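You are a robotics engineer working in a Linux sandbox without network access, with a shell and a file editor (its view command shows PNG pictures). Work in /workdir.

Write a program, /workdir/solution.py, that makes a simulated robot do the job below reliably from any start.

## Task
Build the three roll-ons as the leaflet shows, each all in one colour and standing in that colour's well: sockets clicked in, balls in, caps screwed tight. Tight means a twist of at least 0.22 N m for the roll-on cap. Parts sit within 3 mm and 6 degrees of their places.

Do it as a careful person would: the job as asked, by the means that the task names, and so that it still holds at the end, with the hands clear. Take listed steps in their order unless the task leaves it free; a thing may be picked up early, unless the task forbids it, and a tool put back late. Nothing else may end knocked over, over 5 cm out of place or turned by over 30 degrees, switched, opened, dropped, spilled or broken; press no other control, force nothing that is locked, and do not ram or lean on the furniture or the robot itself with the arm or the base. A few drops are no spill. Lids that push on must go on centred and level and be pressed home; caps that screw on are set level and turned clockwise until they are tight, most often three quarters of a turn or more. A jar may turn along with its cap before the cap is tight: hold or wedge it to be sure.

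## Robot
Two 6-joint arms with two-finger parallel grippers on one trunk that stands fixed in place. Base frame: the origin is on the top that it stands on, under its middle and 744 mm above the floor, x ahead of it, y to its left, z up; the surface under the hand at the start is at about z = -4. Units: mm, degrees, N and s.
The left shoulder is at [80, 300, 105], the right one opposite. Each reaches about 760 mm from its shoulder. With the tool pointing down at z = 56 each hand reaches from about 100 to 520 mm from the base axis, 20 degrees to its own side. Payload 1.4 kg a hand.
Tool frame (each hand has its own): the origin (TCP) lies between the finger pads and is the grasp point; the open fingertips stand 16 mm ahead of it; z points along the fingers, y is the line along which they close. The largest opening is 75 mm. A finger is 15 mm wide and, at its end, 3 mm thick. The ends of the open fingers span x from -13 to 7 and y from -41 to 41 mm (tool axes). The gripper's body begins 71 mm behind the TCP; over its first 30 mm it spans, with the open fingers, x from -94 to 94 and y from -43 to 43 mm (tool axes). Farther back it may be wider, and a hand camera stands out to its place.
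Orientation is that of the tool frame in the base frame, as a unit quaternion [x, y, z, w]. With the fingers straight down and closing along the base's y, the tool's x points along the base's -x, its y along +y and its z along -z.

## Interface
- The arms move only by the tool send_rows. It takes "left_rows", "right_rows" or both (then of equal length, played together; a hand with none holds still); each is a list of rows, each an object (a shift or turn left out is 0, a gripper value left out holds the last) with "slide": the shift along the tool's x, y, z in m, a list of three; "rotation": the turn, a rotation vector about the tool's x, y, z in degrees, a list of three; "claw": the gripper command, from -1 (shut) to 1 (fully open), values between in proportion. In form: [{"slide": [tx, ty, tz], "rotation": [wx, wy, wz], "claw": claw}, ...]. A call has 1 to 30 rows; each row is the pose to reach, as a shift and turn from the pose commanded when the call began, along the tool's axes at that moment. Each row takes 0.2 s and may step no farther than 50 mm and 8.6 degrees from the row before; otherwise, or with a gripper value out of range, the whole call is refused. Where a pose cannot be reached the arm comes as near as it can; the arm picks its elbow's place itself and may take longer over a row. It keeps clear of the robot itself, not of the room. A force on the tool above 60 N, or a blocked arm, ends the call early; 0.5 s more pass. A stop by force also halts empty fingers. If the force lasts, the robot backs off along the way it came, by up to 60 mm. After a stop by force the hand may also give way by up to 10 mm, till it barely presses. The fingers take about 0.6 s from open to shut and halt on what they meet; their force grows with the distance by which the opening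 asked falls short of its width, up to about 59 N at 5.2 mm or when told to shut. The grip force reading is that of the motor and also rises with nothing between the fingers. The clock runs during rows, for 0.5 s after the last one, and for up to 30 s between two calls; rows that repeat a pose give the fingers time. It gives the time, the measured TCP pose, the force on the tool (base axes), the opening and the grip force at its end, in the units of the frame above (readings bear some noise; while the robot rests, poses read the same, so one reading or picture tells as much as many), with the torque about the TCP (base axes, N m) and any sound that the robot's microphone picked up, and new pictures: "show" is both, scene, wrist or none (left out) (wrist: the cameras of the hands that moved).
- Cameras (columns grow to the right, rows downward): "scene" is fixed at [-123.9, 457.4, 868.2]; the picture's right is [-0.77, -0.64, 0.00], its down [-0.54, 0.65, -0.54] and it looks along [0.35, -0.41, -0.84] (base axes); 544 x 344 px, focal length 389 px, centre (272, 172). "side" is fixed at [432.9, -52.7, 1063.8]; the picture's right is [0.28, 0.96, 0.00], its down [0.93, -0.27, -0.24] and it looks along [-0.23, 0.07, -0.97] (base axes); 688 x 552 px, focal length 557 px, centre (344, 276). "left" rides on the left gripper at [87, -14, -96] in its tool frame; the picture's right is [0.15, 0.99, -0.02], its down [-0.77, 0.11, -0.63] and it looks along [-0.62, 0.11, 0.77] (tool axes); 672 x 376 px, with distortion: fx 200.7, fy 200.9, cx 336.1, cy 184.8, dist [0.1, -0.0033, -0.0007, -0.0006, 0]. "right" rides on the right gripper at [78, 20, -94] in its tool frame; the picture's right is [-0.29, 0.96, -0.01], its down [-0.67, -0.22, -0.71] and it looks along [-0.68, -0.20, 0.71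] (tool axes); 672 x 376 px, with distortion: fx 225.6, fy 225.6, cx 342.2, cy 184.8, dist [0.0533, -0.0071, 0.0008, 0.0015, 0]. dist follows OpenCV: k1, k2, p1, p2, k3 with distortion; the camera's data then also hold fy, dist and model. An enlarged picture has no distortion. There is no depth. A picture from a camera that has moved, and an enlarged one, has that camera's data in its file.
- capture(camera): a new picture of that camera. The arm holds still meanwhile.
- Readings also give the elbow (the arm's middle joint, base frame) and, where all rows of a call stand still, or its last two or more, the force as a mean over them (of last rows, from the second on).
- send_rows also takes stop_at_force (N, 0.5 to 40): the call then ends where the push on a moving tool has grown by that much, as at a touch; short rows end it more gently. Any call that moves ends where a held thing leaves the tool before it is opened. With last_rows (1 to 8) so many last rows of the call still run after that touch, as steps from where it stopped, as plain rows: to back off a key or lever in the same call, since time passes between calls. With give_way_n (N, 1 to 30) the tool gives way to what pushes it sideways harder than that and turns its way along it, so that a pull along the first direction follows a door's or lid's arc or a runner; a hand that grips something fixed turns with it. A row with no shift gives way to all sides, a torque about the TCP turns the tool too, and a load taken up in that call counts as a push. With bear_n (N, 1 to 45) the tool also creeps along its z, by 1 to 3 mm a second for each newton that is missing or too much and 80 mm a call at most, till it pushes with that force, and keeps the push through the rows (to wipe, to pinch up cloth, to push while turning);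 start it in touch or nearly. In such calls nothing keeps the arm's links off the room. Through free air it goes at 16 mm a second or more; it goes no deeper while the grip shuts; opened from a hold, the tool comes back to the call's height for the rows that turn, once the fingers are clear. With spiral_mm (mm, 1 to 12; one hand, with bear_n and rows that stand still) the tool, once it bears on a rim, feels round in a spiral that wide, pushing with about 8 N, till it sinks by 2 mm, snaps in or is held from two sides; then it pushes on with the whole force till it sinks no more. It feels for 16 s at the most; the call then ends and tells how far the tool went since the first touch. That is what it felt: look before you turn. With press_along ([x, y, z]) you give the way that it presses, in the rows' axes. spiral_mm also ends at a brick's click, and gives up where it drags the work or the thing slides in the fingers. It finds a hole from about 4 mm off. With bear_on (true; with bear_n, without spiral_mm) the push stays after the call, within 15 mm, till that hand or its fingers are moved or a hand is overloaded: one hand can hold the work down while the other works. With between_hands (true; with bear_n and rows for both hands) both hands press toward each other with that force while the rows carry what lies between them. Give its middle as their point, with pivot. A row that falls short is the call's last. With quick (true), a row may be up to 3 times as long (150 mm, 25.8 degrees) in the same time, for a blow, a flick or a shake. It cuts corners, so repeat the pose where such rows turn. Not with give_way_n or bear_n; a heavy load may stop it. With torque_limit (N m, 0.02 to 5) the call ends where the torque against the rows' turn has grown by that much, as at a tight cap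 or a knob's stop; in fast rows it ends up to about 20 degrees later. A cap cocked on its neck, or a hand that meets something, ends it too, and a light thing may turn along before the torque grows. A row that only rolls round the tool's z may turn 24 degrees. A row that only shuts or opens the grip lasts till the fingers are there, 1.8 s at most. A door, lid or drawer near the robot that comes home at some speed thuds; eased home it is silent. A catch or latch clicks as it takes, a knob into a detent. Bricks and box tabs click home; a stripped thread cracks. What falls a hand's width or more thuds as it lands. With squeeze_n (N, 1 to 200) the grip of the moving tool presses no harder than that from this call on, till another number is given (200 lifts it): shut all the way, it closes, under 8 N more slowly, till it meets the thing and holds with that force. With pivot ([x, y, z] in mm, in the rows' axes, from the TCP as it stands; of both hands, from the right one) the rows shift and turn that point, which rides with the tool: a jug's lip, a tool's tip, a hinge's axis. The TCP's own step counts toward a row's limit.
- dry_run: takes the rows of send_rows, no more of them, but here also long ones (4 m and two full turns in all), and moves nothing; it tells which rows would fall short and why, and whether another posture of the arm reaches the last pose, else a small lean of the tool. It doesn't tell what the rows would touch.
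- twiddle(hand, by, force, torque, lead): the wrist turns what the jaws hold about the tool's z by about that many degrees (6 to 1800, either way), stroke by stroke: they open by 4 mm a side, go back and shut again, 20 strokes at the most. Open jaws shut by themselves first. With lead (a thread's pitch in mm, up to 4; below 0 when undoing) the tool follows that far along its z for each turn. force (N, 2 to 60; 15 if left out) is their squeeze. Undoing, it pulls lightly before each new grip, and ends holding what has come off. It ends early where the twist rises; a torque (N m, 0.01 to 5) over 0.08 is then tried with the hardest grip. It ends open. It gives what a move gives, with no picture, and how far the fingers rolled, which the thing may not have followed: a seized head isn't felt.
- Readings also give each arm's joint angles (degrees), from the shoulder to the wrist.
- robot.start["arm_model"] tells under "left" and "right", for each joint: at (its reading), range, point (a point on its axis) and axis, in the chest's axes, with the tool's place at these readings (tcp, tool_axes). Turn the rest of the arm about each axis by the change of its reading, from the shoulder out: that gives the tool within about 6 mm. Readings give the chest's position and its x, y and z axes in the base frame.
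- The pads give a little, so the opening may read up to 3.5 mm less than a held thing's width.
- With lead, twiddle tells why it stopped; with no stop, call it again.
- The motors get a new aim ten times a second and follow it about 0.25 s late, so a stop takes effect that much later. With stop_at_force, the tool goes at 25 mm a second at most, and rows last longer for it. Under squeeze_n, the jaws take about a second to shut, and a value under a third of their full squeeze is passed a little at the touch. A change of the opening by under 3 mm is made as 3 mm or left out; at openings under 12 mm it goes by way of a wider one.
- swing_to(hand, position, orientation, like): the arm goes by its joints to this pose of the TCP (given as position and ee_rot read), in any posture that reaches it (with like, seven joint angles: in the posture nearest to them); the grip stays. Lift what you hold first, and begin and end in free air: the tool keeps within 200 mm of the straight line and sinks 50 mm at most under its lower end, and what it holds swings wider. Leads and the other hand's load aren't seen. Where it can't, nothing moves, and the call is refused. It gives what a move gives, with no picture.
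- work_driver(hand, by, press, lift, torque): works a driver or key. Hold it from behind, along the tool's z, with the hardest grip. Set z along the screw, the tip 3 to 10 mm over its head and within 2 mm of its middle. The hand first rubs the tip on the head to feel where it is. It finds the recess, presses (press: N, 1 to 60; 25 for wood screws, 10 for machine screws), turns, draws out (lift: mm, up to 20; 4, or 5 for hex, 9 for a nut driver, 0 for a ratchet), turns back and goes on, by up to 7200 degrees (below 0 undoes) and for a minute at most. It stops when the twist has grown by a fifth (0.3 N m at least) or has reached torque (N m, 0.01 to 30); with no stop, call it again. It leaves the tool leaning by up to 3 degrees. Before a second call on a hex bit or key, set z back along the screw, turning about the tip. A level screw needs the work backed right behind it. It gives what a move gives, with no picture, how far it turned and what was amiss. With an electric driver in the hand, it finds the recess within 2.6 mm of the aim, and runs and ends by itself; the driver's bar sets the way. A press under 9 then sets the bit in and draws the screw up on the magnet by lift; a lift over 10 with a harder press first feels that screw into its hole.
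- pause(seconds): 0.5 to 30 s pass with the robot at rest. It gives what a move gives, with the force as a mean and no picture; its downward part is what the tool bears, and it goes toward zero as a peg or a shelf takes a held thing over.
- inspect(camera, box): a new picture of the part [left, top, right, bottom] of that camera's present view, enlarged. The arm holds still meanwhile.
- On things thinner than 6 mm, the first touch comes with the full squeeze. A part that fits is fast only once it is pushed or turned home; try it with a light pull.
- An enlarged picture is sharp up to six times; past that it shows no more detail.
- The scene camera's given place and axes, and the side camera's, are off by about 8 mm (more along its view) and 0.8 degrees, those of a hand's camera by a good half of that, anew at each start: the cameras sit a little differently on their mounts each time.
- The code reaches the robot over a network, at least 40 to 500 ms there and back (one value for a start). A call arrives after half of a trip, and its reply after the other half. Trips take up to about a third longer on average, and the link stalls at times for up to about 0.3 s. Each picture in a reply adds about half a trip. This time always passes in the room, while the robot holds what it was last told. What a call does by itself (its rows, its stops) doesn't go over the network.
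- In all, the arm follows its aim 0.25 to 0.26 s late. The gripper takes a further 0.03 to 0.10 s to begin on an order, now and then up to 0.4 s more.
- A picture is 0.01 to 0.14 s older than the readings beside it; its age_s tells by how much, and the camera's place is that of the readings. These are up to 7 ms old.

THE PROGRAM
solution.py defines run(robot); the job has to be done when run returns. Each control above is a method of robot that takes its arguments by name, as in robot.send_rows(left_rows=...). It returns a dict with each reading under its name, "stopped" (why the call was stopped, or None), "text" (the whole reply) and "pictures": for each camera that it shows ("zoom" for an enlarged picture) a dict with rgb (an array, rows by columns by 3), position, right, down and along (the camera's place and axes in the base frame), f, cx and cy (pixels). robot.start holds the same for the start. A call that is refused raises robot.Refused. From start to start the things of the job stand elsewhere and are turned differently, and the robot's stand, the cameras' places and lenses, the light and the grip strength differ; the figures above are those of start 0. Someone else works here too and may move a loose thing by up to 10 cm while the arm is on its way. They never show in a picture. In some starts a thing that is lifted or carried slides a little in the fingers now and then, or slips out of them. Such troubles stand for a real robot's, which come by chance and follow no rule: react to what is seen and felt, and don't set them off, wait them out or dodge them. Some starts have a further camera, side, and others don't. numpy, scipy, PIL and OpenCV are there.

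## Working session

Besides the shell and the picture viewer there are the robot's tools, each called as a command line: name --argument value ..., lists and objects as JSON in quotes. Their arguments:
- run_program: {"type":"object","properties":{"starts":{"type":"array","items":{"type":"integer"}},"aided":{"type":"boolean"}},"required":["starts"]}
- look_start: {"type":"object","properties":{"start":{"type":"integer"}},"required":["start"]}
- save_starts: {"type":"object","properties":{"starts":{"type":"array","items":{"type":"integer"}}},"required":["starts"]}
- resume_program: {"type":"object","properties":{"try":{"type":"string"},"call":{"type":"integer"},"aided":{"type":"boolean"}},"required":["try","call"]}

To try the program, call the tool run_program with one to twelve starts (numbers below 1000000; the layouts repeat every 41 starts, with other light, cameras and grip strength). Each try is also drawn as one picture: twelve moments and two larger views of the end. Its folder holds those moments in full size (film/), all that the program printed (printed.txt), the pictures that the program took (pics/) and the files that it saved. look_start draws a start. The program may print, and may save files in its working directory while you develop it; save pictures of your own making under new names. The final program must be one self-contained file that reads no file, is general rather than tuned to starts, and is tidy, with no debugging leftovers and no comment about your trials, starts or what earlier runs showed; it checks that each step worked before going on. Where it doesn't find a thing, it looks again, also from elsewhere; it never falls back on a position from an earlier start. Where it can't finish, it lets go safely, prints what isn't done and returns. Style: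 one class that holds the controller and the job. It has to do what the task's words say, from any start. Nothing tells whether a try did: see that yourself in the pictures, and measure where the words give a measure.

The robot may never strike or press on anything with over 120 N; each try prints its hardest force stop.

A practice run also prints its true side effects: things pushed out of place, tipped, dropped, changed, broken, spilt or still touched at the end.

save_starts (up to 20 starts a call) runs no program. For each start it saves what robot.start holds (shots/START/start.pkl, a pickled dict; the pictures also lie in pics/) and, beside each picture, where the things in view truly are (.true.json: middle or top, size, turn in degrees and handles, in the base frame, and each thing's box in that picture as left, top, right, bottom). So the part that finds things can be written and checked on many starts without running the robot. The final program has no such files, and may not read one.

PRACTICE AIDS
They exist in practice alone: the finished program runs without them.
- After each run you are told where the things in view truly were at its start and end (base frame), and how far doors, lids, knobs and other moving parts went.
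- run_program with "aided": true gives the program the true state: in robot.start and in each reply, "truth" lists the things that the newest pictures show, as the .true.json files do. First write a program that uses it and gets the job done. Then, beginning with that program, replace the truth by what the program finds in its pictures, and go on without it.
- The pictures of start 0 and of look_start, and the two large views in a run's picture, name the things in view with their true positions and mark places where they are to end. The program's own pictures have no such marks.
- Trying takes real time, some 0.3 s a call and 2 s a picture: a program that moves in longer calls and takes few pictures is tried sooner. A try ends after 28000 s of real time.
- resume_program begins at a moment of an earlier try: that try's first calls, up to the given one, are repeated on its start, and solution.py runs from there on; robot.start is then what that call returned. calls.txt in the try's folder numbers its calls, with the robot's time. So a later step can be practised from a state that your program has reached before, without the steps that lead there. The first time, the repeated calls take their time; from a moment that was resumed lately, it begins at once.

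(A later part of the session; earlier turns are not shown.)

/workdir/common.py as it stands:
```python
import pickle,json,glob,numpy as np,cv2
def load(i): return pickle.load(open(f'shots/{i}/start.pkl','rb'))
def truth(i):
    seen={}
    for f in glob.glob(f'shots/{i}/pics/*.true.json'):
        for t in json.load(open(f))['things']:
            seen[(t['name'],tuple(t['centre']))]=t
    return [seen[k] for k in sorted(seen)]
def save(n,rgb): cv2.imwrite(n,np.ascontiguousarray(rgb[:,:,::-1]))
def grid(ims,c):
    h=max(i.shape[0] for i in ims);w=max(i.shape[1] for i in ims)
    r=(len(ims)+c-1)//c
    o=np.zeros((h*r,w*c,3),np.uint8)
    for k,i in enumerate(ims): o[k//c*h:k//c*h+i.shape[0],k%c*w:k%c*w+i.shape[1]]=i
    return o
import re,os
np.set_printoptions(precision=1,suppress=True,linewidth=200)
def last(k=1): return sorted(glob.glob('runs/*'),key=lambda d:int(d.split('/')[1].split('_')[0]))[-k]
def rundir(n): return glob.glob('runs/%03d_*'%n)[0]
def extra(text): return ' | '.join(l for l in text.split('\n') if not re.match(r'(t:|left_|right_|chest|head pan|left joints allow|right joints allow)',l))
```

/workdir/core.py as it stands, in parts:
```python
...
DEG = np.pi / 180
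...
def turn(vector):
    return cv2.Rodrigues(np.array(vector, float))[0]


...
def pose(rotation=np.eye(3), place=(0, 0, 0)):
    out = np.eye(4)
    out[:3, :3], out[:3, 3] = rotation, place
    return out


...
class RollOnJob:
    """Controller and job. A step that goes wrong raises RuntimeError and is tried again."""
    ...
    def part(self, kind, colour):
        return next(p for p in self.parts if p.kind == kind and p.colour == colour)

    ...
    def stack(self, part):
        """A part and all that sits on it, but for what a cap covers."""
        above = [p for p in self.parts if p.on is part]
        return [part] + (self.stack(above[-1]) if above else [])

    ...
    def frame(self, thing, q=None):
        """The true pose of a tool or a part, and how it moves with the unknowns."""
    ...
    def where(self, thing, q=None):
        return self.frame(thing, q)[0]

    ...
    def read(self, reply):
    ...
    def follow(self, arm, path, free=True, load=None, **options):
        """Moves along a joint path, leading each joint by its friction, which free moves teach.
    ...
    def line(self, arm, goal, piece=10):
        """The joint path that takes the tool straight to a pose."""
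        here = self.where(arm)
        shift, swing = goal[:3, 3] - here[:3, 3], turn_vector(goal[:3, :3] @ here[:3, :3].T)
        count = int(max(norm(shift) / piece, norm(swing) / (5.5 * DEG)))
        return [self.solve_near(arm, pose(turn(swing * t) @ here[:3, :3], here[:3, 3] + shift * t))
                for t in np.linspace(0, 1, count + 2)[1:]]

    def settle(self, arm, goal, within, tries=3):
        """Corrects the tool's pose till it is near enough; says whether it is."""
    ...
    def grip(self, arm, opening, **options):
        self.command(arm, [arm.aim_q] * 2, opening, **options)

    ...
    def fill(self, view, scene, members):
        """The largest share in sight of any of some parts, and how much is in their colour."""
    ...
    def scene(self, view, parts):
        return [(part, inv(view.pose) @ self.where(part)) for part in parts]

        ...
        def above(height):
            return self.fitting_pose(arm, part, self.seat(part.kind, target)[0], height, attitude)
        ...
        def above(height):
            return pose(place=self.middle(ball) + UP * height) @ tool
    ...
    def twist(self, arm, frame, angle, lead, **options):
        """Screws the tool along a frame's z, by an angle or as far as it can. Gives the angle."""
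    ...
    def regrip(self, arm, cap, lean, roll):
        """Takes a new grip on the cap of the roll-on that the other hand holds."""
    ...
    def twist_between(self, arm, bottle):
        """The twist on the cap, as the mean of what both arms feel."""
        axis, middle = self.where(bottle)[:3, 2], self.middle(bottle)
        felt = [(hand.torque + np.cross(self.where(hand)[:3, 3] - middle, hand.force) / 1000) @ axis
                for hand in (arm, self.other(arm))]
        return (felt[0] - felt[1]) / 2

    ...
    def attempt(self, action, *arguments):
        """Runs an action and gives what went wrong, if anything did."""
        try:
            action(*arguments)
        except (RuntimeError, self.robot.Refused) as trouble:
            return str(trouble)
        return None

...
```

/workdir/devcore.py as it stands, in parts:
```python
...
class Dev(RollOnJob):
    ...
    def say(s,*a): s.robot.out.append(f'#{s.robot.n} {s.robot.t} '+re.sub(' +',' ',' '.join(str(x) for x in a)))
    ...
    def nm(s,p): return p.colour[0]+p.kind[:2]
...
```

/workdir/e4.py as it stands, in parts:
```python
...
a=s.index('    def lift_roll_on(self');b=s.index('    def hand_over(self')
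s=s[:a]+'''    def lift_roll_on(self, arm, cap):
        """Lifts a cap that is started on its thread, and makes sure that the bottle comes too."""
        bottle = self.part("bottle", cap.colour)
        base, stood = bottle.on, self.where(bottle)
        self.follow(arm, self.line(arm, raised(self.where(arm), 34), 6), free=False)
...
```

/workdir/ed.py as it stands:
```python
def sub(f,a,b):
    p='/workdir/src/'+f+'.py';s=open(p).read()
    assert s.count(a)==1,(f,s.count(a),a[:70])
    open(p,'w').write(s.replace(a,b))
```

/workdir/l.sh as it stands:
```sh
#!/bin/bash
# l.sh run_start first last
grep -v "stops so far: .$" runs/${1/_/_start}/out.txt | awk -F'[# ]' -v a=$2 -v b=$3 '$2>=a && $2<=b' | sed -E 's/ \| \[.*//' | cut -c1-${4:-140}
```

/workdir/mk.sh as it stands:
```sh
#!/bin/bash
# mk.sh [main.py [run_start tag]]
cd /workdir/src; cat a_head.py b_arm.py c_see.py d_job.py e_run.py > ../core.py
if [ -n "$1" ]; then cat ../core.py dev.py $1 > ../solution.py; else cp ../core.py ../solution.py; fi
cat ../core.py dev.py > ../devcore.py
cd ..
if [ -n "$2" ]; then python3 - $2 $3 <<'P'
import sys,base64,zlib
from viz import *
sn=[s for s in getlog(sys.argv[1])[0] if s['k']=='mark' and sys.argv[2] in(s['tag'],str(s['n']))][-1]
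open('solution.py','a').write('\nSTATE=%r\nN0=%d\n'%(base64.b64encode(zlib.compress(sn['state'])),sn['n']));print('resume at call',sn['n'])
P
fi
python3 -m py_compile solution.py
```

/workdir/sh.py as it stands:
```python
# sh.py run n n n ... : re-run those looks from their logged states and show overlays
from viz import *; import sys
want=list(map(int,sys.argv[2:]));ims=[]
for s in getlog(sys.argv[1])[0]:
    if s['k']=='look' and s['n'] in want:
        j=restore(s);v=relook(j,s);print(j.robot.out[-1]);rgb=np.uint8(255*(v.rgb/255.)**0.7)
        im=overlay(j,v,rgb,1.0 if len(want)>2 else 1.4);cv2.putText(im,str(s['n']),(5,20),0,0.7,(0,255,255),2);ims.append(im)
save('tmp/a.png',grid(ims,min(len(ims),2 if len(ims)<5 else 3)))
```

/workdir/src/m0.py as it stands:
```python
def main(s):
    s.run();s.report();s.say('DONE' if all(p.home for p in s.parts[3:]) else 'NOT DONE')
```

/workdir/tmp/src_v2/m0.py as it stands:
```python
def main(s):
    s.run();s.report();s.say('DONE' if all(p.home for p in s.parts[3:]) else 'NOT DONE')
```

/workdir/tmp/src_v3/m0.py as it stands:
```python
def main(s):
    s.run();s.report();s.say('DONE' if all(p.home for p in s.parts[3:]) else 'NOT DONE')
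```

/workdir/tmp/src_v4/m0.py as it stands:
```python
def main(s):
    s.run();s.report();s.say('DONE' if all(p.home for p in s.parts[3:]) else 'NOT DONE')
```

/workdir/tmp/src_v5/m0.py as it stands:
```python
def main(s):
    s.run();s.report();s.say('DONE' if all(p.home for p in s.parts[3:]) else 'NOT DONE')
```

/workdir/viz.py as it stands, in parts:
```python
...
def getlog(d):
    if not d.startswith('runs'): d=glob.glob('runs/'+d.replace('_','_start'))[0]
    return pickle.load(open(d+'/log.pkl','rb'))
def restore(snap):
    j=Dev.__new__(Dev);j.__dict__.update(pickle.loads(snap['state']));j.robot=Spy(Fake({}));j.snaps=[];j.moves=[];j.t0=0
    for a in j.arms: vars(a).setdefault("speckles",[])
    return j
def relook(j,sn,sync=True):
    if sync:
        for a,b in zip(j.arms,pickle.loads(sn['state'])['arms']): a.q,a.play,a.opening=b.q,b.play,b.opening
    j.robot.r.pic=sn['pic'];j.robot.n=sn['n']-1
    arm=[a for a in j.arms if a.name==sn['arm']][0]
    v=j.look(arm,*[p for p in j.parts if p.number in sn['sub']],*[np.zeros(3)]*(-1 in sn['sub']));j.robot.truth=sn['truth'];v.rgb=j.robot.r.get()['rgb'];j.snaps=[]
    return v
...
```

View /workdir/tmp/a.png

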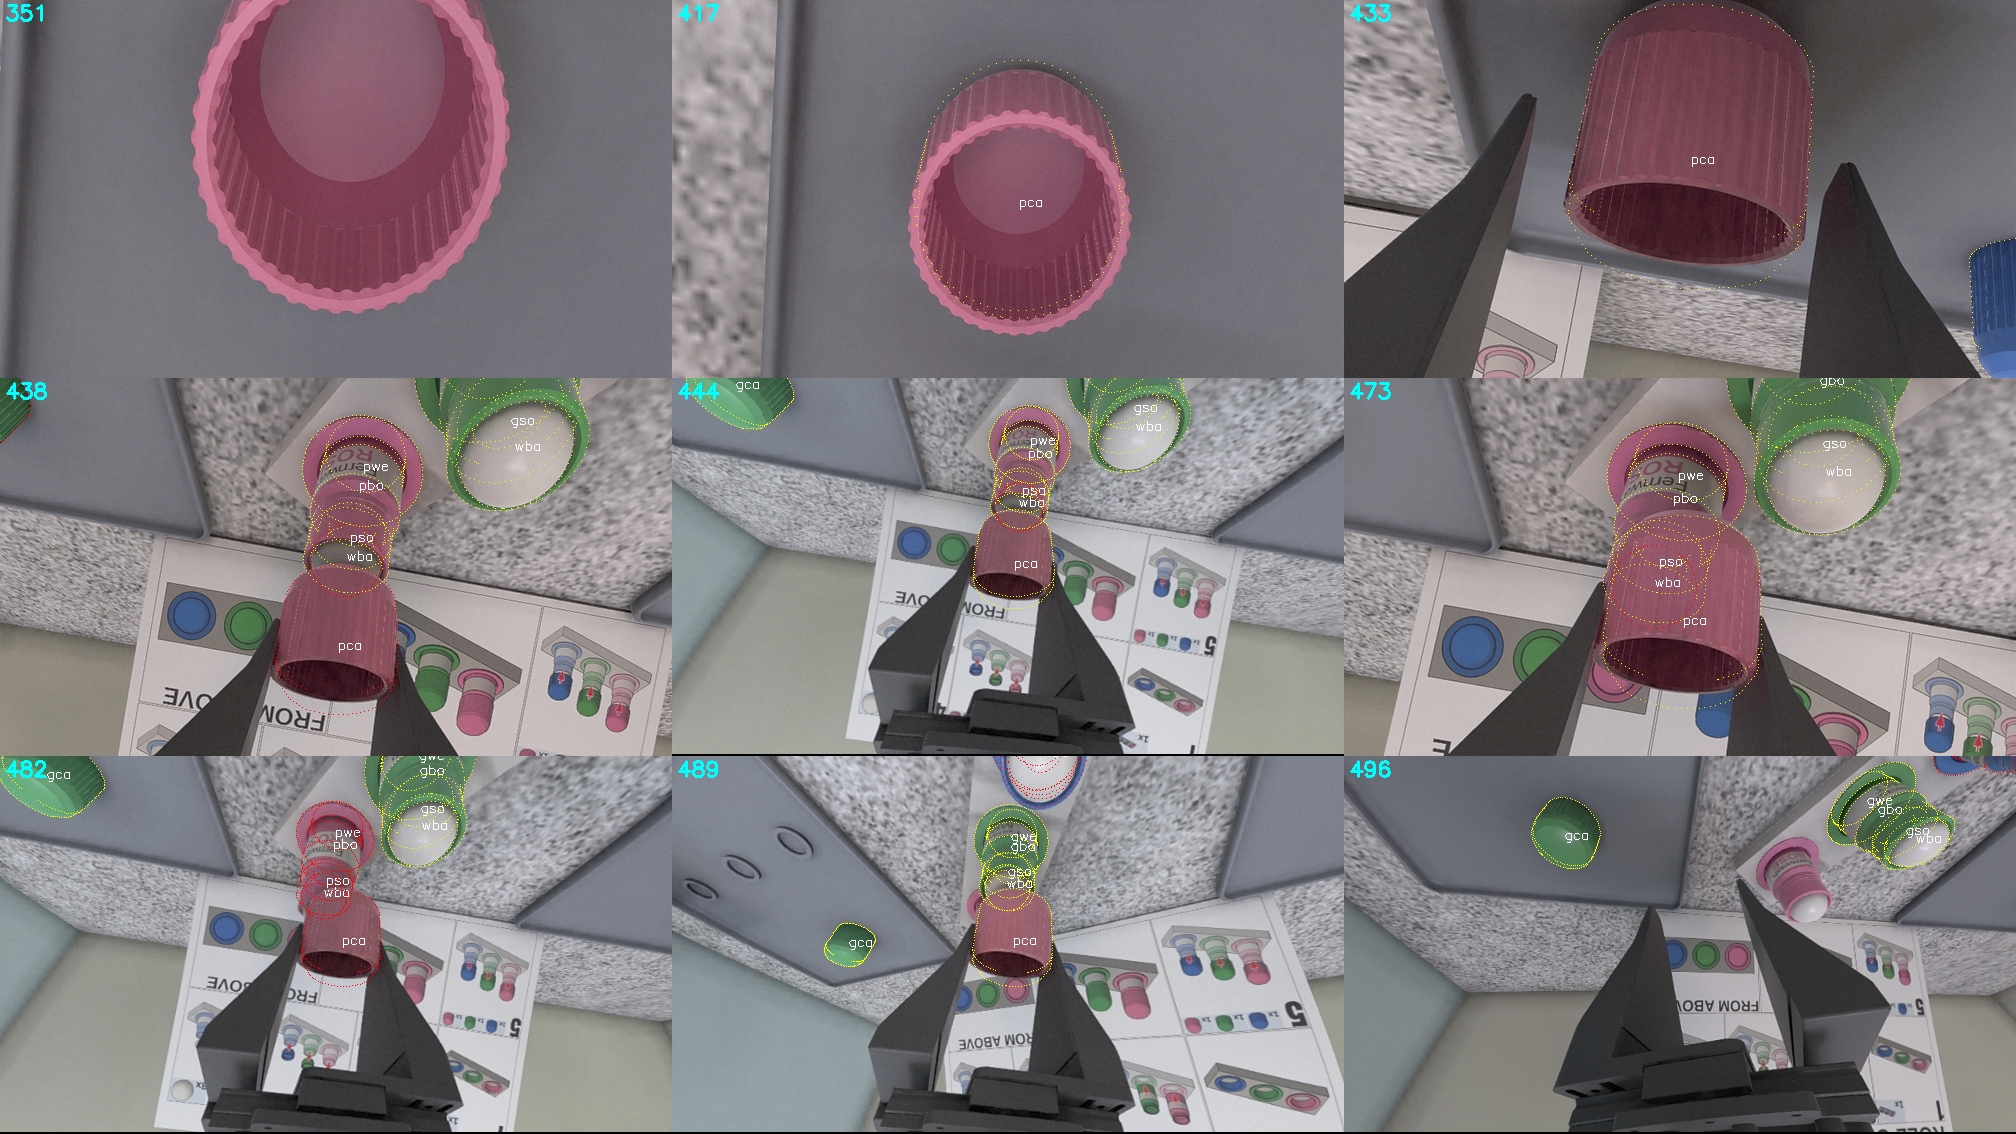

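```bash
cd /workdir && export OMP_NUM_THREADS=1; cat > t24.py <<'E'
from viz import *
import re
for s in getlog('027_19')[0]:
    if s['k']=='look' and s['n'] in (436,452,473,496):
        j=restore(s);print(s['n'],'size %.3f table %.1f'%(j.size,j.table),[(j.nm(p),j.state[p.at[:3]],np.arccos((turn(j.state[p.at[3:]])@p.lie)[2,2]).round(2)) for p in j.stack(j.part('well','pink'))[:3]])
    if s['k']=='look' and s['n'] in (496,497,415):
        j=restore(s);m=j.match
        def mm(view,scene,members,reach,tilt=3*DEG):
            f=m(view,scene,members,reach,tilt)
            if scene[members[0]][0].colour=='pink': print(s['n'],j.nm(scene[members[0]][0]),'r%.0f q%.2f/%d f%.2f,%.2f'%(reach,f.quality,f.due,*j.fill(view,getattr(f,'scene',scene),members)),(view.pose@getattr(f,'scene',scene)[0][1])[:3,3])
            return f
        j.match=mm;v=relook(j,s)
E
python3 t24.py; ./l.sh 027_5 672 690 120 | sed -E 's/ \|.*//';  python3 sh.py 027_5 681 685
```

```text
415 pwe r3 q0.87/91 f0.66,0.97 [453.2   6.4   0.2]
415 pca r14 q0.95/62 f0.60,1.00 [382.3 287.6   9.5]
436 size 0.945 table -1.1 [('pwe', array([453.6,   6.4,   0.5]), np.float64(0.0)), ('pbo', array([-0.1,  0. , -0.3]), np.float64(0.0)), ('pso', array([-0.2,  0. , -0.3]), np.float64(0.02))]
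452 size 0.945 table -1.2 [('pwe', array([453.6,   6.3,   0.5]), np.float64(0.0)), ('pbo', array([-0.2,  0. , -0.3]), np.float64(0.0)), ('pso', array([-0.2,  0. , -0.3]), np.float64(0.02))]
473 size 0.945 table -1.3 [('pwe', array([453.6,   6.3,   0.5]), np.float64(0.0)), ('pbo', array([-0.2,  0. , -0.3]), np.float64(0.0)), ('pso', array([-0.2,  0. , -0.3]), np.float64(0.02))]
496 size 0.945 table -1.2 [('pwe', array([453.6,   6.2,   0.5]), np.float64(0.0)), ('pbo', array([-0.2, -0. , -0.3]), np.float64(0.0)), ('pso', array([-0.2,  0.1, -0.3]), np.float64(0.02))]
496 pwe r14 q0.09/221 f0.55,0.46 [421.7 -31.3  15. ]
496 pwe r14 q0.95/198 f0.60,1.00 [453.    5.7   0.1]
496 pwe r14 q0.00/79 f0.60,0.40 [548.1 -28.1  -1.2]
496 pwe r14 q0.38/63 f0.45,0.33 [614.8  15.5  -5. ]
497 pwe r14 q0.18/160 f0.57,0.66 [429.9 -27.    5.8]
497 pwe r14 q0.33/135 f0.44,0.74 [473.5  38.8  -4.1]
497 pwe r14 q0.00/70 f0.17,0.38 [405.1 -27.   -1.2]
497 pwe r14 q0.09/91 f0.56,0.31 [420.2  10.1  -1.1]
497 pwe r14 q0.18/125 f0.63,0.58 [408.3 -47.7  14.7]
497 pwe r14 q0.22/190 f0.53,0.54 [445.2 -21.2   2.7]
497 pwe r14 q0.00/41 f0.37,0.17 [427.2 -48.7  -1.2]
497 pwe r14 q0.04/149 f0.57,0.56 [462.7 -13.7  -5.5]
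#674 1309.4 look l f468 pwe gwe bwe pbo gbo bbo pca gca bca gap0.08
#674 1309.4  off bbo [-1.5 1.2 25.5] tilt 0.3 F [ 0.8 -0.5 0.4] w 48.4
#676 1311.5 look l f461 pwe gwe bwe pbo gbo bbo pca gca bca gap0.08
#676 1311.5  off bbo [ 0.3 0.2 25.7] tilt 0.2 F [-0.2 -0.2 0.2] w 48.4
#677 1314.9  off bbo [-0.4 0.4 -0.8] tilt 0.1 F [ 2.6 -2.2 5.9] w 48.4
#681 1319.9 look l f639 pwe pbo bbo(6) pca bca(6) UNSEEN bwe
#681 1319.9  off bbo [5.3 2. 0.3] tilt 0.2
#681 1319.9 ERR advance it sits askew
#681 1319.9 MARK bbo real 1690 cpu 99
#681 1319.9 plan bca left 53.3 [ 0. -30.] lean 0 LOOSE
#684 1324.3  loosen bwe 4.7
#684 1324.3 look l f217 pwe gwe(3) bwe(5) pbo gbo(3) bbo pca gca(3) bca
#686 1327.3 look l f599 gwe bwe gbo bbo gca bca
#689 1333.1  grip bca -1.9
#681 0 look l f639 pwe pbo bbo(6) pca bca(6) UNSEEN bwe | [-0.7 -1.1 -0.8] s1.002 0.3s
```

View /workdir/tmp/a.png

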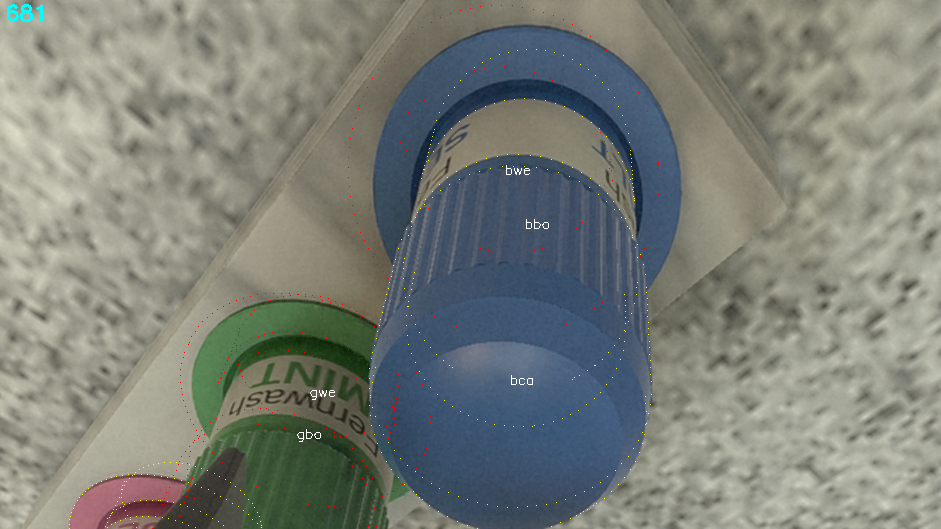

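```bash
cd /workdir && export OMP_NUM_THREADS=1; cat > t25.py <<'E'
from viz import *
import sys
for d in sorted(glob.glob('runs/'+sys.argv[1]+'*')):
    for s in getlog(d)[0]:
        if s['k']=='look' and s['n']>40:
            j=restore(s);h=j.has_moved;ph=j.photograph;box={}
            def pp(a,b):
                box['v']=ph(a,b);return box['v']
            def hh(arm,scene,members,fit):
                r=h(arm,scene,members,fit)
                if r:
                    sh=j.fill(box['v'],scene,members)[0];root=scene[members[0]][0]
                    if sh<0.55: print(d[5:].replace('start',''),s['n'],j.nm(root),len(members),'H' if root.on in j.arms else '-','%.2f %.2f %d %.1f'%(sh,fit.quality,fit.due,norm(fit.shift)),flush=True)
                return r
            def stop(*a): raise StopIteration
            j.photograph=pp;j.has_moved=hh;j.absorb=stop
            try: relook(j,s)
            except StopIteration: pass
E
(python3 t25.py 026 > tmp/m26.txt &  python3 t25.py 025 > tmp/m25.txt; wait); cat tmp/m2[56].txt | wc -l; cat tmp/m2[56].txt | awk '$7>0.88 && $8>50' | paste - - - | head -40
```

```text
34
025_27 387 gwe 3 - 0.27 1.00 70 4.7	025_27 427 bwe 3 - 0.29 1.00 76 5.5	026_1043 352 pbo 1 H 0.36 0.98 105 1.9
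026_1043 488 gbo 1 H 0.24 0.97 105 1.2	026_1043 614 bbo 1 H 0.23 1.00 105 1.0	026_2011 296 pbo 1 H 0.19 0.99 95 1.7
026_2011 412 gbo 1 H 0.44 0.92 96 2.0	026_30 330 pbo 1 H 0.18 0.99 101 3.3	026_30 439 gbo 1 H 0.47 0.91 99 1.9
026_30 548 bbo 1 H 0.41 0.93 89 1.6	026_31 315 pbo 1 H 0.40 0.99 91 2.4	026_31 428 gbo 1 H 0.37 0.96 92 2.1
026_31 551 bbo 1 H 0.35 0.98 108 2.0	026_33 322 pbo 1 H 0.39 0.96 84 2.3	026_33 430 gbo 1 H 0.48 0.97 88 2.7
026_34 578 bbo 1 H 0.25 0.95 107 1.2	026_35 381 pbo 1 H 0.26 1.02 92 1.8	026_35 489 gbo 1 H 0.43 0.97 108 1.5
026_35 602 bbo 1 H 0.39 0.95 111 2.2	026_38 434 gbo 1 H 0.36 0.91 87 3.7	026_38 437 gbo 1 H 0.38 0.92 150 4.0
026_38 548 bbo 1 H 0.29 0.98 100 1.5	026_38 551 bbo 1 H 0.28 0.89 143 1.8	026_49 129 pca 1 - 0.46 1.00 78 6.5
026_49 440 gbo 1 H 0.31 0.94 107 2.5	026_87 367 pbo 1 H 0.43 0.94 93 2.6	026_87 469 gbo 1 H 0.40 0.95 91 2.8
026_87 610 bbo 1 H 0.30 1.00 92 3.3		
```

```bash
cd /workdir && export OMP_NUM_THREADS=1; cat tmp/m2[56].txt | awk '!($7>0.88 && $8>50)' | paste - - -; python3 t25.py 027_start5 | paste - - -; python3 - <<'E'
from ed import sub
sub('c_see','''                    if shown < 0.55:
                        continue
''','''                    if shown < 0.55 and (fit.quality < 0.9 or fit.due < 60):
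                        continue
''')
sub('c_see','''                        and shown > 0.6 and fit.frame[2, 2] > np.cos(13 * DEG)):
''','''                        and shown > (0.4 if stack[1:] else 0.6)
                        and fit.frame[2, 2] > np.cos(13 * DEG)):
''')
sub('d_job','''(0.2, 0.2, 1.5), 0.3)''','''(0.2, 0.2, 1.2), 0.3)''')
sub('d_job','''                break
            goal = above(mouth + 4)
            self.follow(arm, self.line(arm, goal))
            self.settle(arm, goal, fit.within)
        return above
''','''                break
            goal = above(mouth + 4)
            self.follow(arm, self.line(arm, goal))
            self.settle(arm, goal, fit.within)
        if norm(off[:2]) > 5:
            raise RuntimeError("it cannot be lined up")
        return above
''')
E
./mk.sh m0.py; python3 sh.py 027_19 496; python3 sh.py 027_5 681
```

```text
025_27 187 wba 1 - 0.52 0.87 54 4.0	025_27 190 wba 1 - 0.26 0.95 41 3.5	026_31 101 bca 1 - 0.18 1.00 50 5.2
026_33 536 bbo 1 H 0.43 0.88 92 2.8	026_36 580 bbo 1 H 0.46 0.88 118 0.9	026_49 202 pca 1 - 0.46 1.00 50 8.7
027_5 387 pbo 1 H 0.43 1.00 87 2.2	027_5 494 gbo 1 H 0.35 0.98 106 2.2	027_5 597 bbo 1 H 0.19 1.00 97 3.9
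027_5 681 bwe 1 - 0.46 1.00 96 7.4	027_5 681 gwe 3 - 0.33 0.99 134 4.9	
#496 0 look r f227 pwe+ gwe pbo+ gbo pso+ gso wba wba+ gca | [ 1. 0.8 -0.2] s0.945 0.7s
#681 0 look l f639 pwe(3) gwe(5) bwe(7) pbo(3) gbo(5) bbo(7) pca(3) gca(5) bca(7) | [-0.1 -0. -0.5] s1.002 0.6s
```

```bash
cd /workdir && for d in runs/026* runs/027*; do awk -v d=${d#runs/} 'BEGIN{printf "%s:",d} / tq /{printf " %d",$NF*100; p=1} / look /{ if(p) printf " |"; p=0} END{print ""}' $d/out.txt; done | sed 's/start//' | cut -c1-200; cat runs/027_start2/printed.txt | head; ls runs/027_start2
```

```text
026_1043: 8 6 13 12 13 14 16 18 19 15 35 43 41 | 24 17 38 42 42 43 45 46 46 48 | 16 17 17 22 37 35 38 32 31 | 46 46 45 43 47 44 45 47 48 | 16 21 19 | 20 24 44 48 |
026_2011: 16 17 | 18 21 21 19 26 31 33 48 | 22 21 23 35 44 49 | 16 16 21 22 20 26 25 26 25 28 41 43 50 |
026_30: 4 8 2 2 3 5 7 6 11 15 16 19 19 19 19 41 54 | 9 8 13 16 17 17 21 22 18 36 44 49 | 9 8 13 14 15 18 22 19 25 22 21 35 46 48 |
026_31: 4 3 7 7 8 11 10 14 15 31 35 36 45 45 54 | 9 11 4 12 13 14 16 15 16 28 45 44 45 47 42 42 42 39 41 | 5 11 12 15 15 16 14 17 36 42 50 |
026_32: 18 23 23 23 31 28 28 28 31 34 31 33 33 32 46 47 | 9 12 14 19 18 21 25 25 28 | 25 31 26 32 30 27 28 30 46 53 | 14 | 20 23 30 25 32 28 30 33 39 41 51 |
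026_33: 8 12 16 18 20 19 19 26 26 28 27 25 27 48 50 | 21 24 23 23 27 25 26 48 51 | 24 31 36 27 28 30 42 51 |
026_34: 6 9 12 13 11 14 18 14 18 25 49 54 | 7 10 13 7 13 13 15 33 56 | 5 5 8 15 12 13 15 19 20 33 56 |
026_35: 11 14 13 15 19 23 22 20 33 39 35 32 27 | 51 54 | 18 17 19 19 48 50 | 18 17 14 23 37 43 44 45 51 |
026_36: 5 7 10 11 14 16 16 33 53 | 5 6 9 11 9 10 11 14 15 31 46 49 | 12 10 15 18 13 12 17 38 38 44 44 46 48 |
026_38: 6 2 5 | 31 33 50 | 1 3 5 10 12 15 15 21 26 26 27 33 37 34 40 45 64 | 9 | 4 8 9 10 15 15 19 19 25 27 30 27 28 32 32 30 56 |
026_49: 1 0 7 8 7 9 9 6 12 21 42 54 | 6 8 11 9 24 52 55 | 38 51 |
026_87: 13 12 12 18 21 20 19 18 57 52 | 10 10 13 13 19 17 19 23 21 18 34 41 43 46 47 | 22 19 23 21 26 25 22 52 54 |
027_19:
027_2: 6 10 13 18 21 22 24 25 25 31 53 | 25 28 27 27 37 45 51 | 17 18 | 21 23 21 24 24 42 56 |
027_5: 7 7 11 11 9 15 14 15 45 46 50 | 12 13 13 14 20 15 23 46 50 | 2 7 14 12 13 14 17 13 33 40 49 |
027_8: 13 18 17 21 24 22 47 52 | 7 9 14 11 15 14 16 39 42 46 54 | 16 19 19 23 21 20 25 37 51 |
calls.txt
film
film.png
log.pkl
out.txt
pics
printed.txt
solution.py
```

```bash
cd /workdir && cat > src/m9.py <<'E'
_th=Dev.turn_home
def th(s,arm,bottle):
    if not _th(s,arm,bottle): return False
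    def go(n,a):
        o=[]
        for _ in range(n):
            if s.twist(arm,s.where(bottle),a*DEG,0,free=False): o.append(round(100*RollOnJob.twist_between(s,arm,bottle)))
        s.say('TEXT T',a,*o,'w',arm.opening)
    cap=s.stack(bottle)[-1]
    go(3,-4)
    s.regrip(arm,cap,0,0);go(22,4);go(24,-4)
    for h in s.arms: s.grip(h,0,squeeze_n=200)
    go(9,-4);go(12,4)
    raise SystemError('end')
Dev.turn_home=th
def main(s):
    for _ in range(3): s.attempt(s.advance,'cap','pink')
E
./mk.sh m9.py 026_34 pca
```

```text
resume at call 324
```

```bash
cd /workdir && sed -i "s/    for _ in range(3): s.attempt(s.advance,'cap','pink')/    s.survey()\n    for k in FITS:\n        for _ in range(5):\n            if not s.subject(k,'pink').home and s.attempt(s.advance,k,'pink'): s.recover()/" src/m9.py && ./mk.sh m9.py
```

```text
(no output)
```

run_program --starts '[32,34,38,49]'

```text
start 32: the program ran to its end; ended at 466 s after 298 calls; force stops 0; side effects: rollons bottle pink is still touched; rollons cap pink is still touched; picture: runs/028_start32/film.png
truly, at the start (base frame, mm): marble holder middle [344.0, -26.0, 13.0], turned 148.0 degrees; roll-on bottle middle [371.0, 149.0, 36.0], turned -1.0 degrees; roller ball middle [254.0, -250.0, 19.0], turned 125.0 degrees; roll-on bottle middle [380.0, -251.0, 36.0], turned 178.0 degrees; roller ball middle [243.0, -325.0, 19.0], turned 131.0 degrees; roll-on bottle middle [344.0, -340.0, 36.0], turned -160.0 degrees; roller ball middle [232.0, -400.0, 19.0], turned -132.0 degrees; ball socket middle [246.0, 212.0, 15.0], turned 154.0 degrees; roll-on cap middle [400.0, 218.0, 26.0], turned -167.0 degrees; ball socket middle [274.0, 289.0, 15.0], turned 68.0 degrees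; roll-on cap middle [335.0, -406.0, 26.0], turned 118.0 degrees; ball socket middle [311.0, 349.0, 15.0], turned 57.0 degrees; roll-on cap middle [433.0, 284.0, 26.0], turned 94.0 degrees; parts tray middle [328.0, 250.0, 6.0], turned -112.0 degrees; parts tray middle [304.0, -334.0, 6.0], turned -98.0 degrees; roll-on set leaflet middle [651.0, -35.0, 132.0], turned -95.0 degrees
truly, at the end (base frame, mm): marble holder middle [343.0, -26.0, 13.0], turned 148.0 degrees; roll-on bottle middle [345.0, -96.0, 241.0], turned -21.0 degrees; roller ball middle [254.0, -250.0, 19.0], turned 125.0 degrees; roll-on bottle middle [380.0, -251.0, 36.0], turned 178.0 degrees; roller ball middle [324.0, -58.0, 256.0], turned 150.0 degrees; roll-on bottle middle [344.0, -340.0, 36.0], turned -160.0 degrees; roller ball middle [232.0, -400.0, 19.0], turned -132.0 degrees; ball socket middle [328.0, -65.0, 253.0], turned 130.0 degrees; roll-on cap middle [325.0, -59.0, 255.0], turned 32.0 degrees; ball socket middle [274.0, 289.0, 15.0], turned 68.0 degrees; roll-on cap middle [335.0, -406.0, 26.0], turned 118.0 degrees; ball socket middle [311.0, 349.0, 15.0], turned 57.0 degrees; roll-on cap middle [433.0, 284.0, 26.0], turned 94.0 degrees; parts tray middle [304.0, -334.0, 6.0], turned -98.0 degrees; roll-on set leaflet middle [651.0, -35.0, 132.0], turned -95.0 degrees; parts tray middle [328.0, 250.0, 6.0], turned -112.0 degrees

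start 34: the program ran to its end; ended at 411 s after 295 calls; force stops 0; side effects: rollons bottle pink is still touched; rollons cap pink is still touched; picture: runs/028_start34/film.png
truly, at the start (base frame, mm): marble holder middle [409.0, 10.0, 8.0], turned 90.0 degrees; roll-on bottle middle [434.0, 442.0, 30.0], turned 44.0 degrees; roller ball middle [269.0, -231.0, 14.0], turned -25.0 degrees; roll-on bottle middle [401.0, -220.0, 30.0], turned -108.0 degrees; roller ball middle [269.0, -314.0, 14.0], turned 172.0 degrees; roll-on bottle middle [398.0, -297.0, 30.0], turned 77.0 degrees; roller ball middle [270.0, -397.0, 14.0], turned -41.0 degrees; ball socket middle [291.0, 286.0, 11.0], turned 14.0 degrees; roll-on cap middle [452.0, 268.0, 21.0], turned 69.0 degrees; ball socket middle [292.0, 366.0, 11.0], turned -32.0 degrees; roll-on cap middle [375.0, -404.0, 21.0], turned -30.0 degrees; ball socket middle [351.0, 452.0, 11.0], turned 140.0 degrees; roll-on cap middle [467.0, 339.0, 21.0], turned 3.0 degrees; parts tray middle [380.0, 358.0, 2.0], turned -98.0 degrees; parts tray middle [334.0, -313.0, 2.0], turned -89.0 degrees; roll-on set leaflet middle [658.0, 55.0, 128.0], turned -95.0 degrees
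truly, at the end (base frame, mm): marble holder middle [408.0, 12.0, 8.0], turned 90.0 degrees; roll-on bottle middle [352.0, -75.0, 237.0], turned 20.0 degrees; roller ball middle [269.0, -231.0, 14.0], turned -25.0 degrees; roll-on bottle middle [401.0, -220.0, 30.0], turned -108.0 degrees; roller ball middle [269.0, -314.0, 14.0], turned 172.0 degrees; roll-on bottle middle [398.0, -296.0, 30.0], turned 77.0 degrees; roller ball middle [332.0, -39.0, 249.0], turned 37.0 degrees; ball socket middle [335.0, -46.0, 247.0], turned 17.0 degrees; roll-on cap middle [332.0, -40.0, 249.0], turned -145.0 degrees; ball socket middle [292.0, 366.0, 11.0], turned -32.0 degrees; roll-on cap middle [375.0, -404.0, 21.0], turned -30.0 degrees; ball socket middle [351.0, 452.0, 11.0], turned 140.0 degrees; roll-on cap middle [467.0, 339.0, 21.0], turned 3.0 degrees; parts tray middle [334.0, -313.0, 2.0], turned -89.0 degrees; roll-on set leaflet middle [658.0, 55.0, 128.0], turned -95.0 degrees

start 38: the program ran to its end; ended at 545 s after 340 calls; force stops 0; side effects: rollons bottle pink is still touched; rollons cap pink is still touched; picture: runs/028_start38/film.png
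truly, at the start (base frame, mm): marble holder middle [332.0, -66.0, 6.0], turned -165.0 degrees; roll-on bottle middle [334.0, 437.0, 28.0], turned 54.0 degrees; roller ball middle [208.0, -226.0, 12.0], turned 73.0 degrees; roll-on bottle middle [372.0, 288.0, 28.0], turned 160.0 degrees; roller ball middle [212.0, -302.0, 12.0], turned -103.0 degrees; roll-on bottle middle [370.0, 379.0, 28.0], turned 63.0 degrees; roller ball middle [216.0, -378.0, 12.0], turned -129.0 degrees; ball socket middle [255.0, 342.0, 9.0], turned 91.0 degrees; roll-on cap middle [341.0, -383.0, 19.0], turned 21.0 degrees; ball socket middle [230.0, 406.0, 9.0], turned 20.0 degrees; roll-on cap middle [351.0, -204.0, 19.0], turned 140.0 degrees; ball socket middle [269.0, 274.0, 9.0], turned 49.0 degrees; roll-on cap middle [349.0, -286.0, 19.0], turned -125.0 degrees; parts tray middle [315.0, 343.0, 1.0], turned -76.0 degrees; parts tray middle [272.0, -299.0, 1.0], turned -87.0 degrees; roll-on set leaflet middle [570.0, -26.0, 126.0], turned -85.0 degrees
truly, at the end (base frame, mm): marble holder middle [332.0, -66.0, 6.0], turned -165.0 degrees; roll-on bottle middle [334.0, 41.0, 245.0], turned -26.0 degrees; roller ball middle [315.0, 6.0, 259.0], turned 158.0 degrees; roll-on bottle middle [372.0, 288.0, 28.0], turned 160.0 degrees; roller ball middle [212.0, -302.0, 12.0], turned -103.0 degrees; roll-on bottle middle [370.0, 379.0, 28.0], turned 63.0 degrees; roller ball middle [216.0, -378.0, 12.0], turned -129.0 degrees; ball socket middle [318.0, 12.0, 256.0], turned 76.0 degrees; roll-on cap middle [315.0, 7.0, 258.0], turned -27.0 degrees; ball socket middle [230.0, 406.0, 9.0], turned 20.0 degrees; roll-on cap middle [351.0, -204.0, 19.0], turned 140.0 degrees; ball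 socket middle [269.0, 274.0, 9.0], turned 49.0 degrees; roll-on cap middle [349.0, -286.0, 19.0], turned -125.0 degrees; roll-on set leaflet middle [570.0, -26.0, 126.0], turned -85.0 degrees; parts tray middle [315.0, 343.0, 1.0], turned -76.0 degrees; parts tray middle [272.0, -299.0, 1.0], turned -87.0 degrees

start 49: the program ran to its end; ended at 455 s after 272 calls; force stops 0; side effects: rollons bottle pink is still touched; rollons cap pink is still touched; picture: runs/028_start49/film.png
truly, at the start (base frame, mm): marble holder middle [325.0, 18.0, 9.0], turned 65.0 degrees; roll-on bottle middle [371.0, 325.0, 33.0], turned 43.0 degrees; roller ball middle [250.0, -205.0, 15.0], turned 48.0 degrees; roll-on bottle middle [377.0, 396.0, 33.0], turned -55.0 degrees; roller ball middle [247.0, -287.0, 15.0], turned 94.0 degrees; roll-on bottle middle [343.0, -363.0, 33.0], turned -46.0 degrees; roller ball middle [244.0, -369.0, 15.0], turned 107.0 degrees; ball socket middle [257.0, 366.0, 10.0], turned -76.0 degrees; roll-on cap middle [384.0, -209.0, 22.0], turned -128.0 degrees; ball socket middle [253.0, 268.0, 10.0], turned -119.0 degrees; roll-on cap middle [349.0, -303.0, 22.0], turned -153.0 degrees; ball socket middle [261.0, 447.0, 10.0], turned 100.0 degrees; roll-on cap middle [364.0, 258.0, 22.0], turned 95.0 degrees; parts tray middle [313.0, 346.0, 1.0], turned -96.0 degrees; parts tray middle [302.0, -289.0, 1.0], turned -92.0 degrees; roll-on set leaflet middle [619.0, -40.0, 126.0], turned -92.0 degrees
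truly, at the end (base frame, mm): marble holder middle [325.0, 18.0, 9.0], turned 65.0 degrees; roll-on bottle middle [339.0, 51.0, 224.0], turned 109.0 degrees; roller ball middle [316.0, 11.0, 237.0], turned 141.0 degrees; roll-on bottle middle [377.0, 395.0, 33.0], turned -55.0 degrees; roller ball middle [247.0, -287.0, 15.0], turned 94.0 degrees; roll-on bottle middle [343.0, -363.0, 33.0], turned -46.0 degrees; roller ball middle [243.0, -369.0, 15.0], turned 107.0 degrees; ball socket middle [320.0, 18.0, 235.0], turned -106.0 degrees; roll-on cap middle [317.0, 12.0, 237.0], turned 155.0 degrees; ball socket middle [253.0, 268.0, 10.0], turned -119.0 degrees; roll-on cap middle [349.0, -303.0, 22.0], turned -153.0 degrees; ball socket middle [261.0, 447.0, 10.0], turned 100.0 degrees; roll-on cap middle [364.0, 258.0, 22.0], turned 95.0 degrees; roll-on set leaflet middle [619.0, -40.0, 126.0], turned -92.0 degrees; parts tray middle [313.0, 346.0, 1.0], turned -96.0 degrees; parts tray middle [302.0, -289.0, 1.0], turned -92.0 degrees
```

```bash
cd /workdir && for d in runs/028*; do awk -v d=${d#runs/} 'BEGIN{printf "%s:",d} / tq /{printf " %d",$NF*100; p=1} / look /{ if(p) printf " |"; p=0} END{print ""}' $d/out.txt; grep -E "TEXT T|crack|ERR" $d/out.txt | cut -d' ' -f4-; done
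```

```text
028_start32: 20 22 | 23 28 30 32 34 35 32 36 40 50 |
T -4 52 58 54 w 46.1
T 4 -24 -28 -30 -29 -32 -28 -21 -24 -18 -17 -16 -11 -7 -8 -7 -6 -11 -9 -9 -8 -6 -5 w 46.3
T -4 2 4 4 2 3 6 5 5 3 4 5 7 10 15 17 20 23 27 27 31 29 36 31 30 w 46.3
T -4 40 52 54 53 61 52 52 54 58 w 46.3
T 4 -31 -29 -31 -27 -27 -26 -24 -24 -22 -16 -14 -10 w 46.3
028_start34: 3 | 1 6 6 10 12 11 13 15 15 21 46 53 |
T -4 59 58 56 w 43.1
T 4 -14 -16 -17 -16 -14 -9 -11 -8 -4 -5 -3 -3 -7 -2 -6 -4 -2 -3 -4 0 -7 -2 w 42.9
T -4 0 3 3 6 0 1 -1 -1 -1 4 0 0 2 3 0 2 2 5 7 4 10 11 14 14 w 42.9
T -4 15 16 30 37 40 34 46 52 53 w 42.8
T 4 -16 -15 -15 -13 -11 -9 -9 -4 -4 -2 -2 -1 w 42.8
028_start38: 8 | 3 6 11 9 14 17 17 21 22 26 26 33 30 28 28 30 32 46 56 |
advance something has been moved
T -4 62 58 52 w 42.5
T 4 -27 -30 -26 -33 -24 -26 -22 -17 -16 -11 -12 -6 -7 -3 -6 -4 -4 -7 -5 -6 -3 -6 w 42.4
T -4 0 1 0 -1 2 -2 -1 -2 0 2 2 0 7 12 12 13 18 20 23 25 31 32 33 33 w 42.4
T -4 36 36 36 45 59 65 70 69 67 w 42.2
T 4 -25 -36 -30 -38 -35 -23 -25 -25 -22 -16 -18 -13 w 42.2
028_start49: 8 9 15 13 16 12 12 25 52 56 |
advance something has been moved
T -4 56 57 51 w 48.7
T 4 -9 -12 -9 -13 -6 -7 -1 -4 -2 1 -1 -2 0 1 1 -6 3 0 1 1 0 -3 w 48.7
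T -4 1 1 4 1 3 1 1 -1 -1 -2 -2 -1 0 0 4 4 6 6 6 12 12 11 19 10 w 48.7
T -4 37 41 43 43 48 45 48 50 45 w 48.7
T 4 -14 -15 -13 -8 -12 -11 -3 -4 -2 -3 0 -1 w 48.7
```

```bash
cd /workdir && python3 - <<'E'
from ed import sub
sub('d_job','''        firm = 0
        while self.twist(arm, self.where(bottle), -4 * DEG, 0, free=False):
            felt = self.twist_between(arm, bottle)
            firm += felt > 0.65 * TIGHT
            if firm >= (2 if felt > TIGHT else 9):
                return True
''','''        firm = hard = 0
        while self.twist(arm, self.where(bottle), -4 * DEG, 0, free=False):
            felt = self.twist_between(arm, bottle)
            firm += felt > FIRM
            hard += felt > TIGHT
            if hard >= 2 or firm >= 16:
                return True
''')
sub('a_head','''TRAY_FLOOR = 4.3
PITCH = 4.0
TIGHT = 0.47
TRIES = 10
BEST_MERIT = 34
ROLLS = np.arange(105, -106, -15) * DEG
''','''TRAY_FLOOR = 4.3  # height over the table
PITCH = 4.0  # of a cap's thread
FIRM, TIGHT = 0.3, 0.47  # twists that the pads always bear, and that only the thread's end gives
TRIES = 10  # for each step of the job
BEST_MERIT = 34  # that a grip can score
ROLLS = np.arange(105, -106, -15) * DEG  # of the grips that are compared
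''')
sub('a_head','''JOINTS = [0, 1, 3, 4, 5, 6]
STIFFNESS = np.array([80.0, 80.0, 80.0, 10.0, 10.0, 10.0])
DRAG = np.array([0.25, 0.7, 0.6, 0.5, 0.35, 0.45]) * DEG
''','''JOINTS = [0, 1, 3, 4, 5, 6]  # the joint readings that move
STIFFNESS = np.array([80.0, 80.0, 80.0, 10.0, 10.0, 10.0])  # torque per angle of each joint
DRAG = np.array([0.25, 0.7, 0.6, 0.5, 0.35, 0.45]) * DEG  # by which friction holds each one back
''')
E
./mk.sh m0.py; awk 'length>100' core.py | wc -l
python3 - <<'E'
import ast,re
src=open('/workdir/core.py').read();t=ast.parse(src)
for n in ast.walk(t):
    if isinstance(n,ast.FunctionDef):
        if len(re.findall(r'\b'+n.name+r'\b',src))<2 and n.name!='__init__': print('unused',n.name)
        st={x.id for x in ast.walk(n) if isinstance(x,ast.Name) and isinstance(x.ctx,ast.Store)}|{a.arg for a in n.args.args}
        ld={x.id for x in ast.walk(n) if isinstance(x,ast.Name) and isinstance(x.ctx,ast.Load)}
        if st-ld-{'_','self'}: print(n.name,st-ld)
        if n.end_lineno-n.lineno>38: print('long',n.name,n.end_lineno-n.lineno)
E
```

```text
0
long trace 52
long look 51
```

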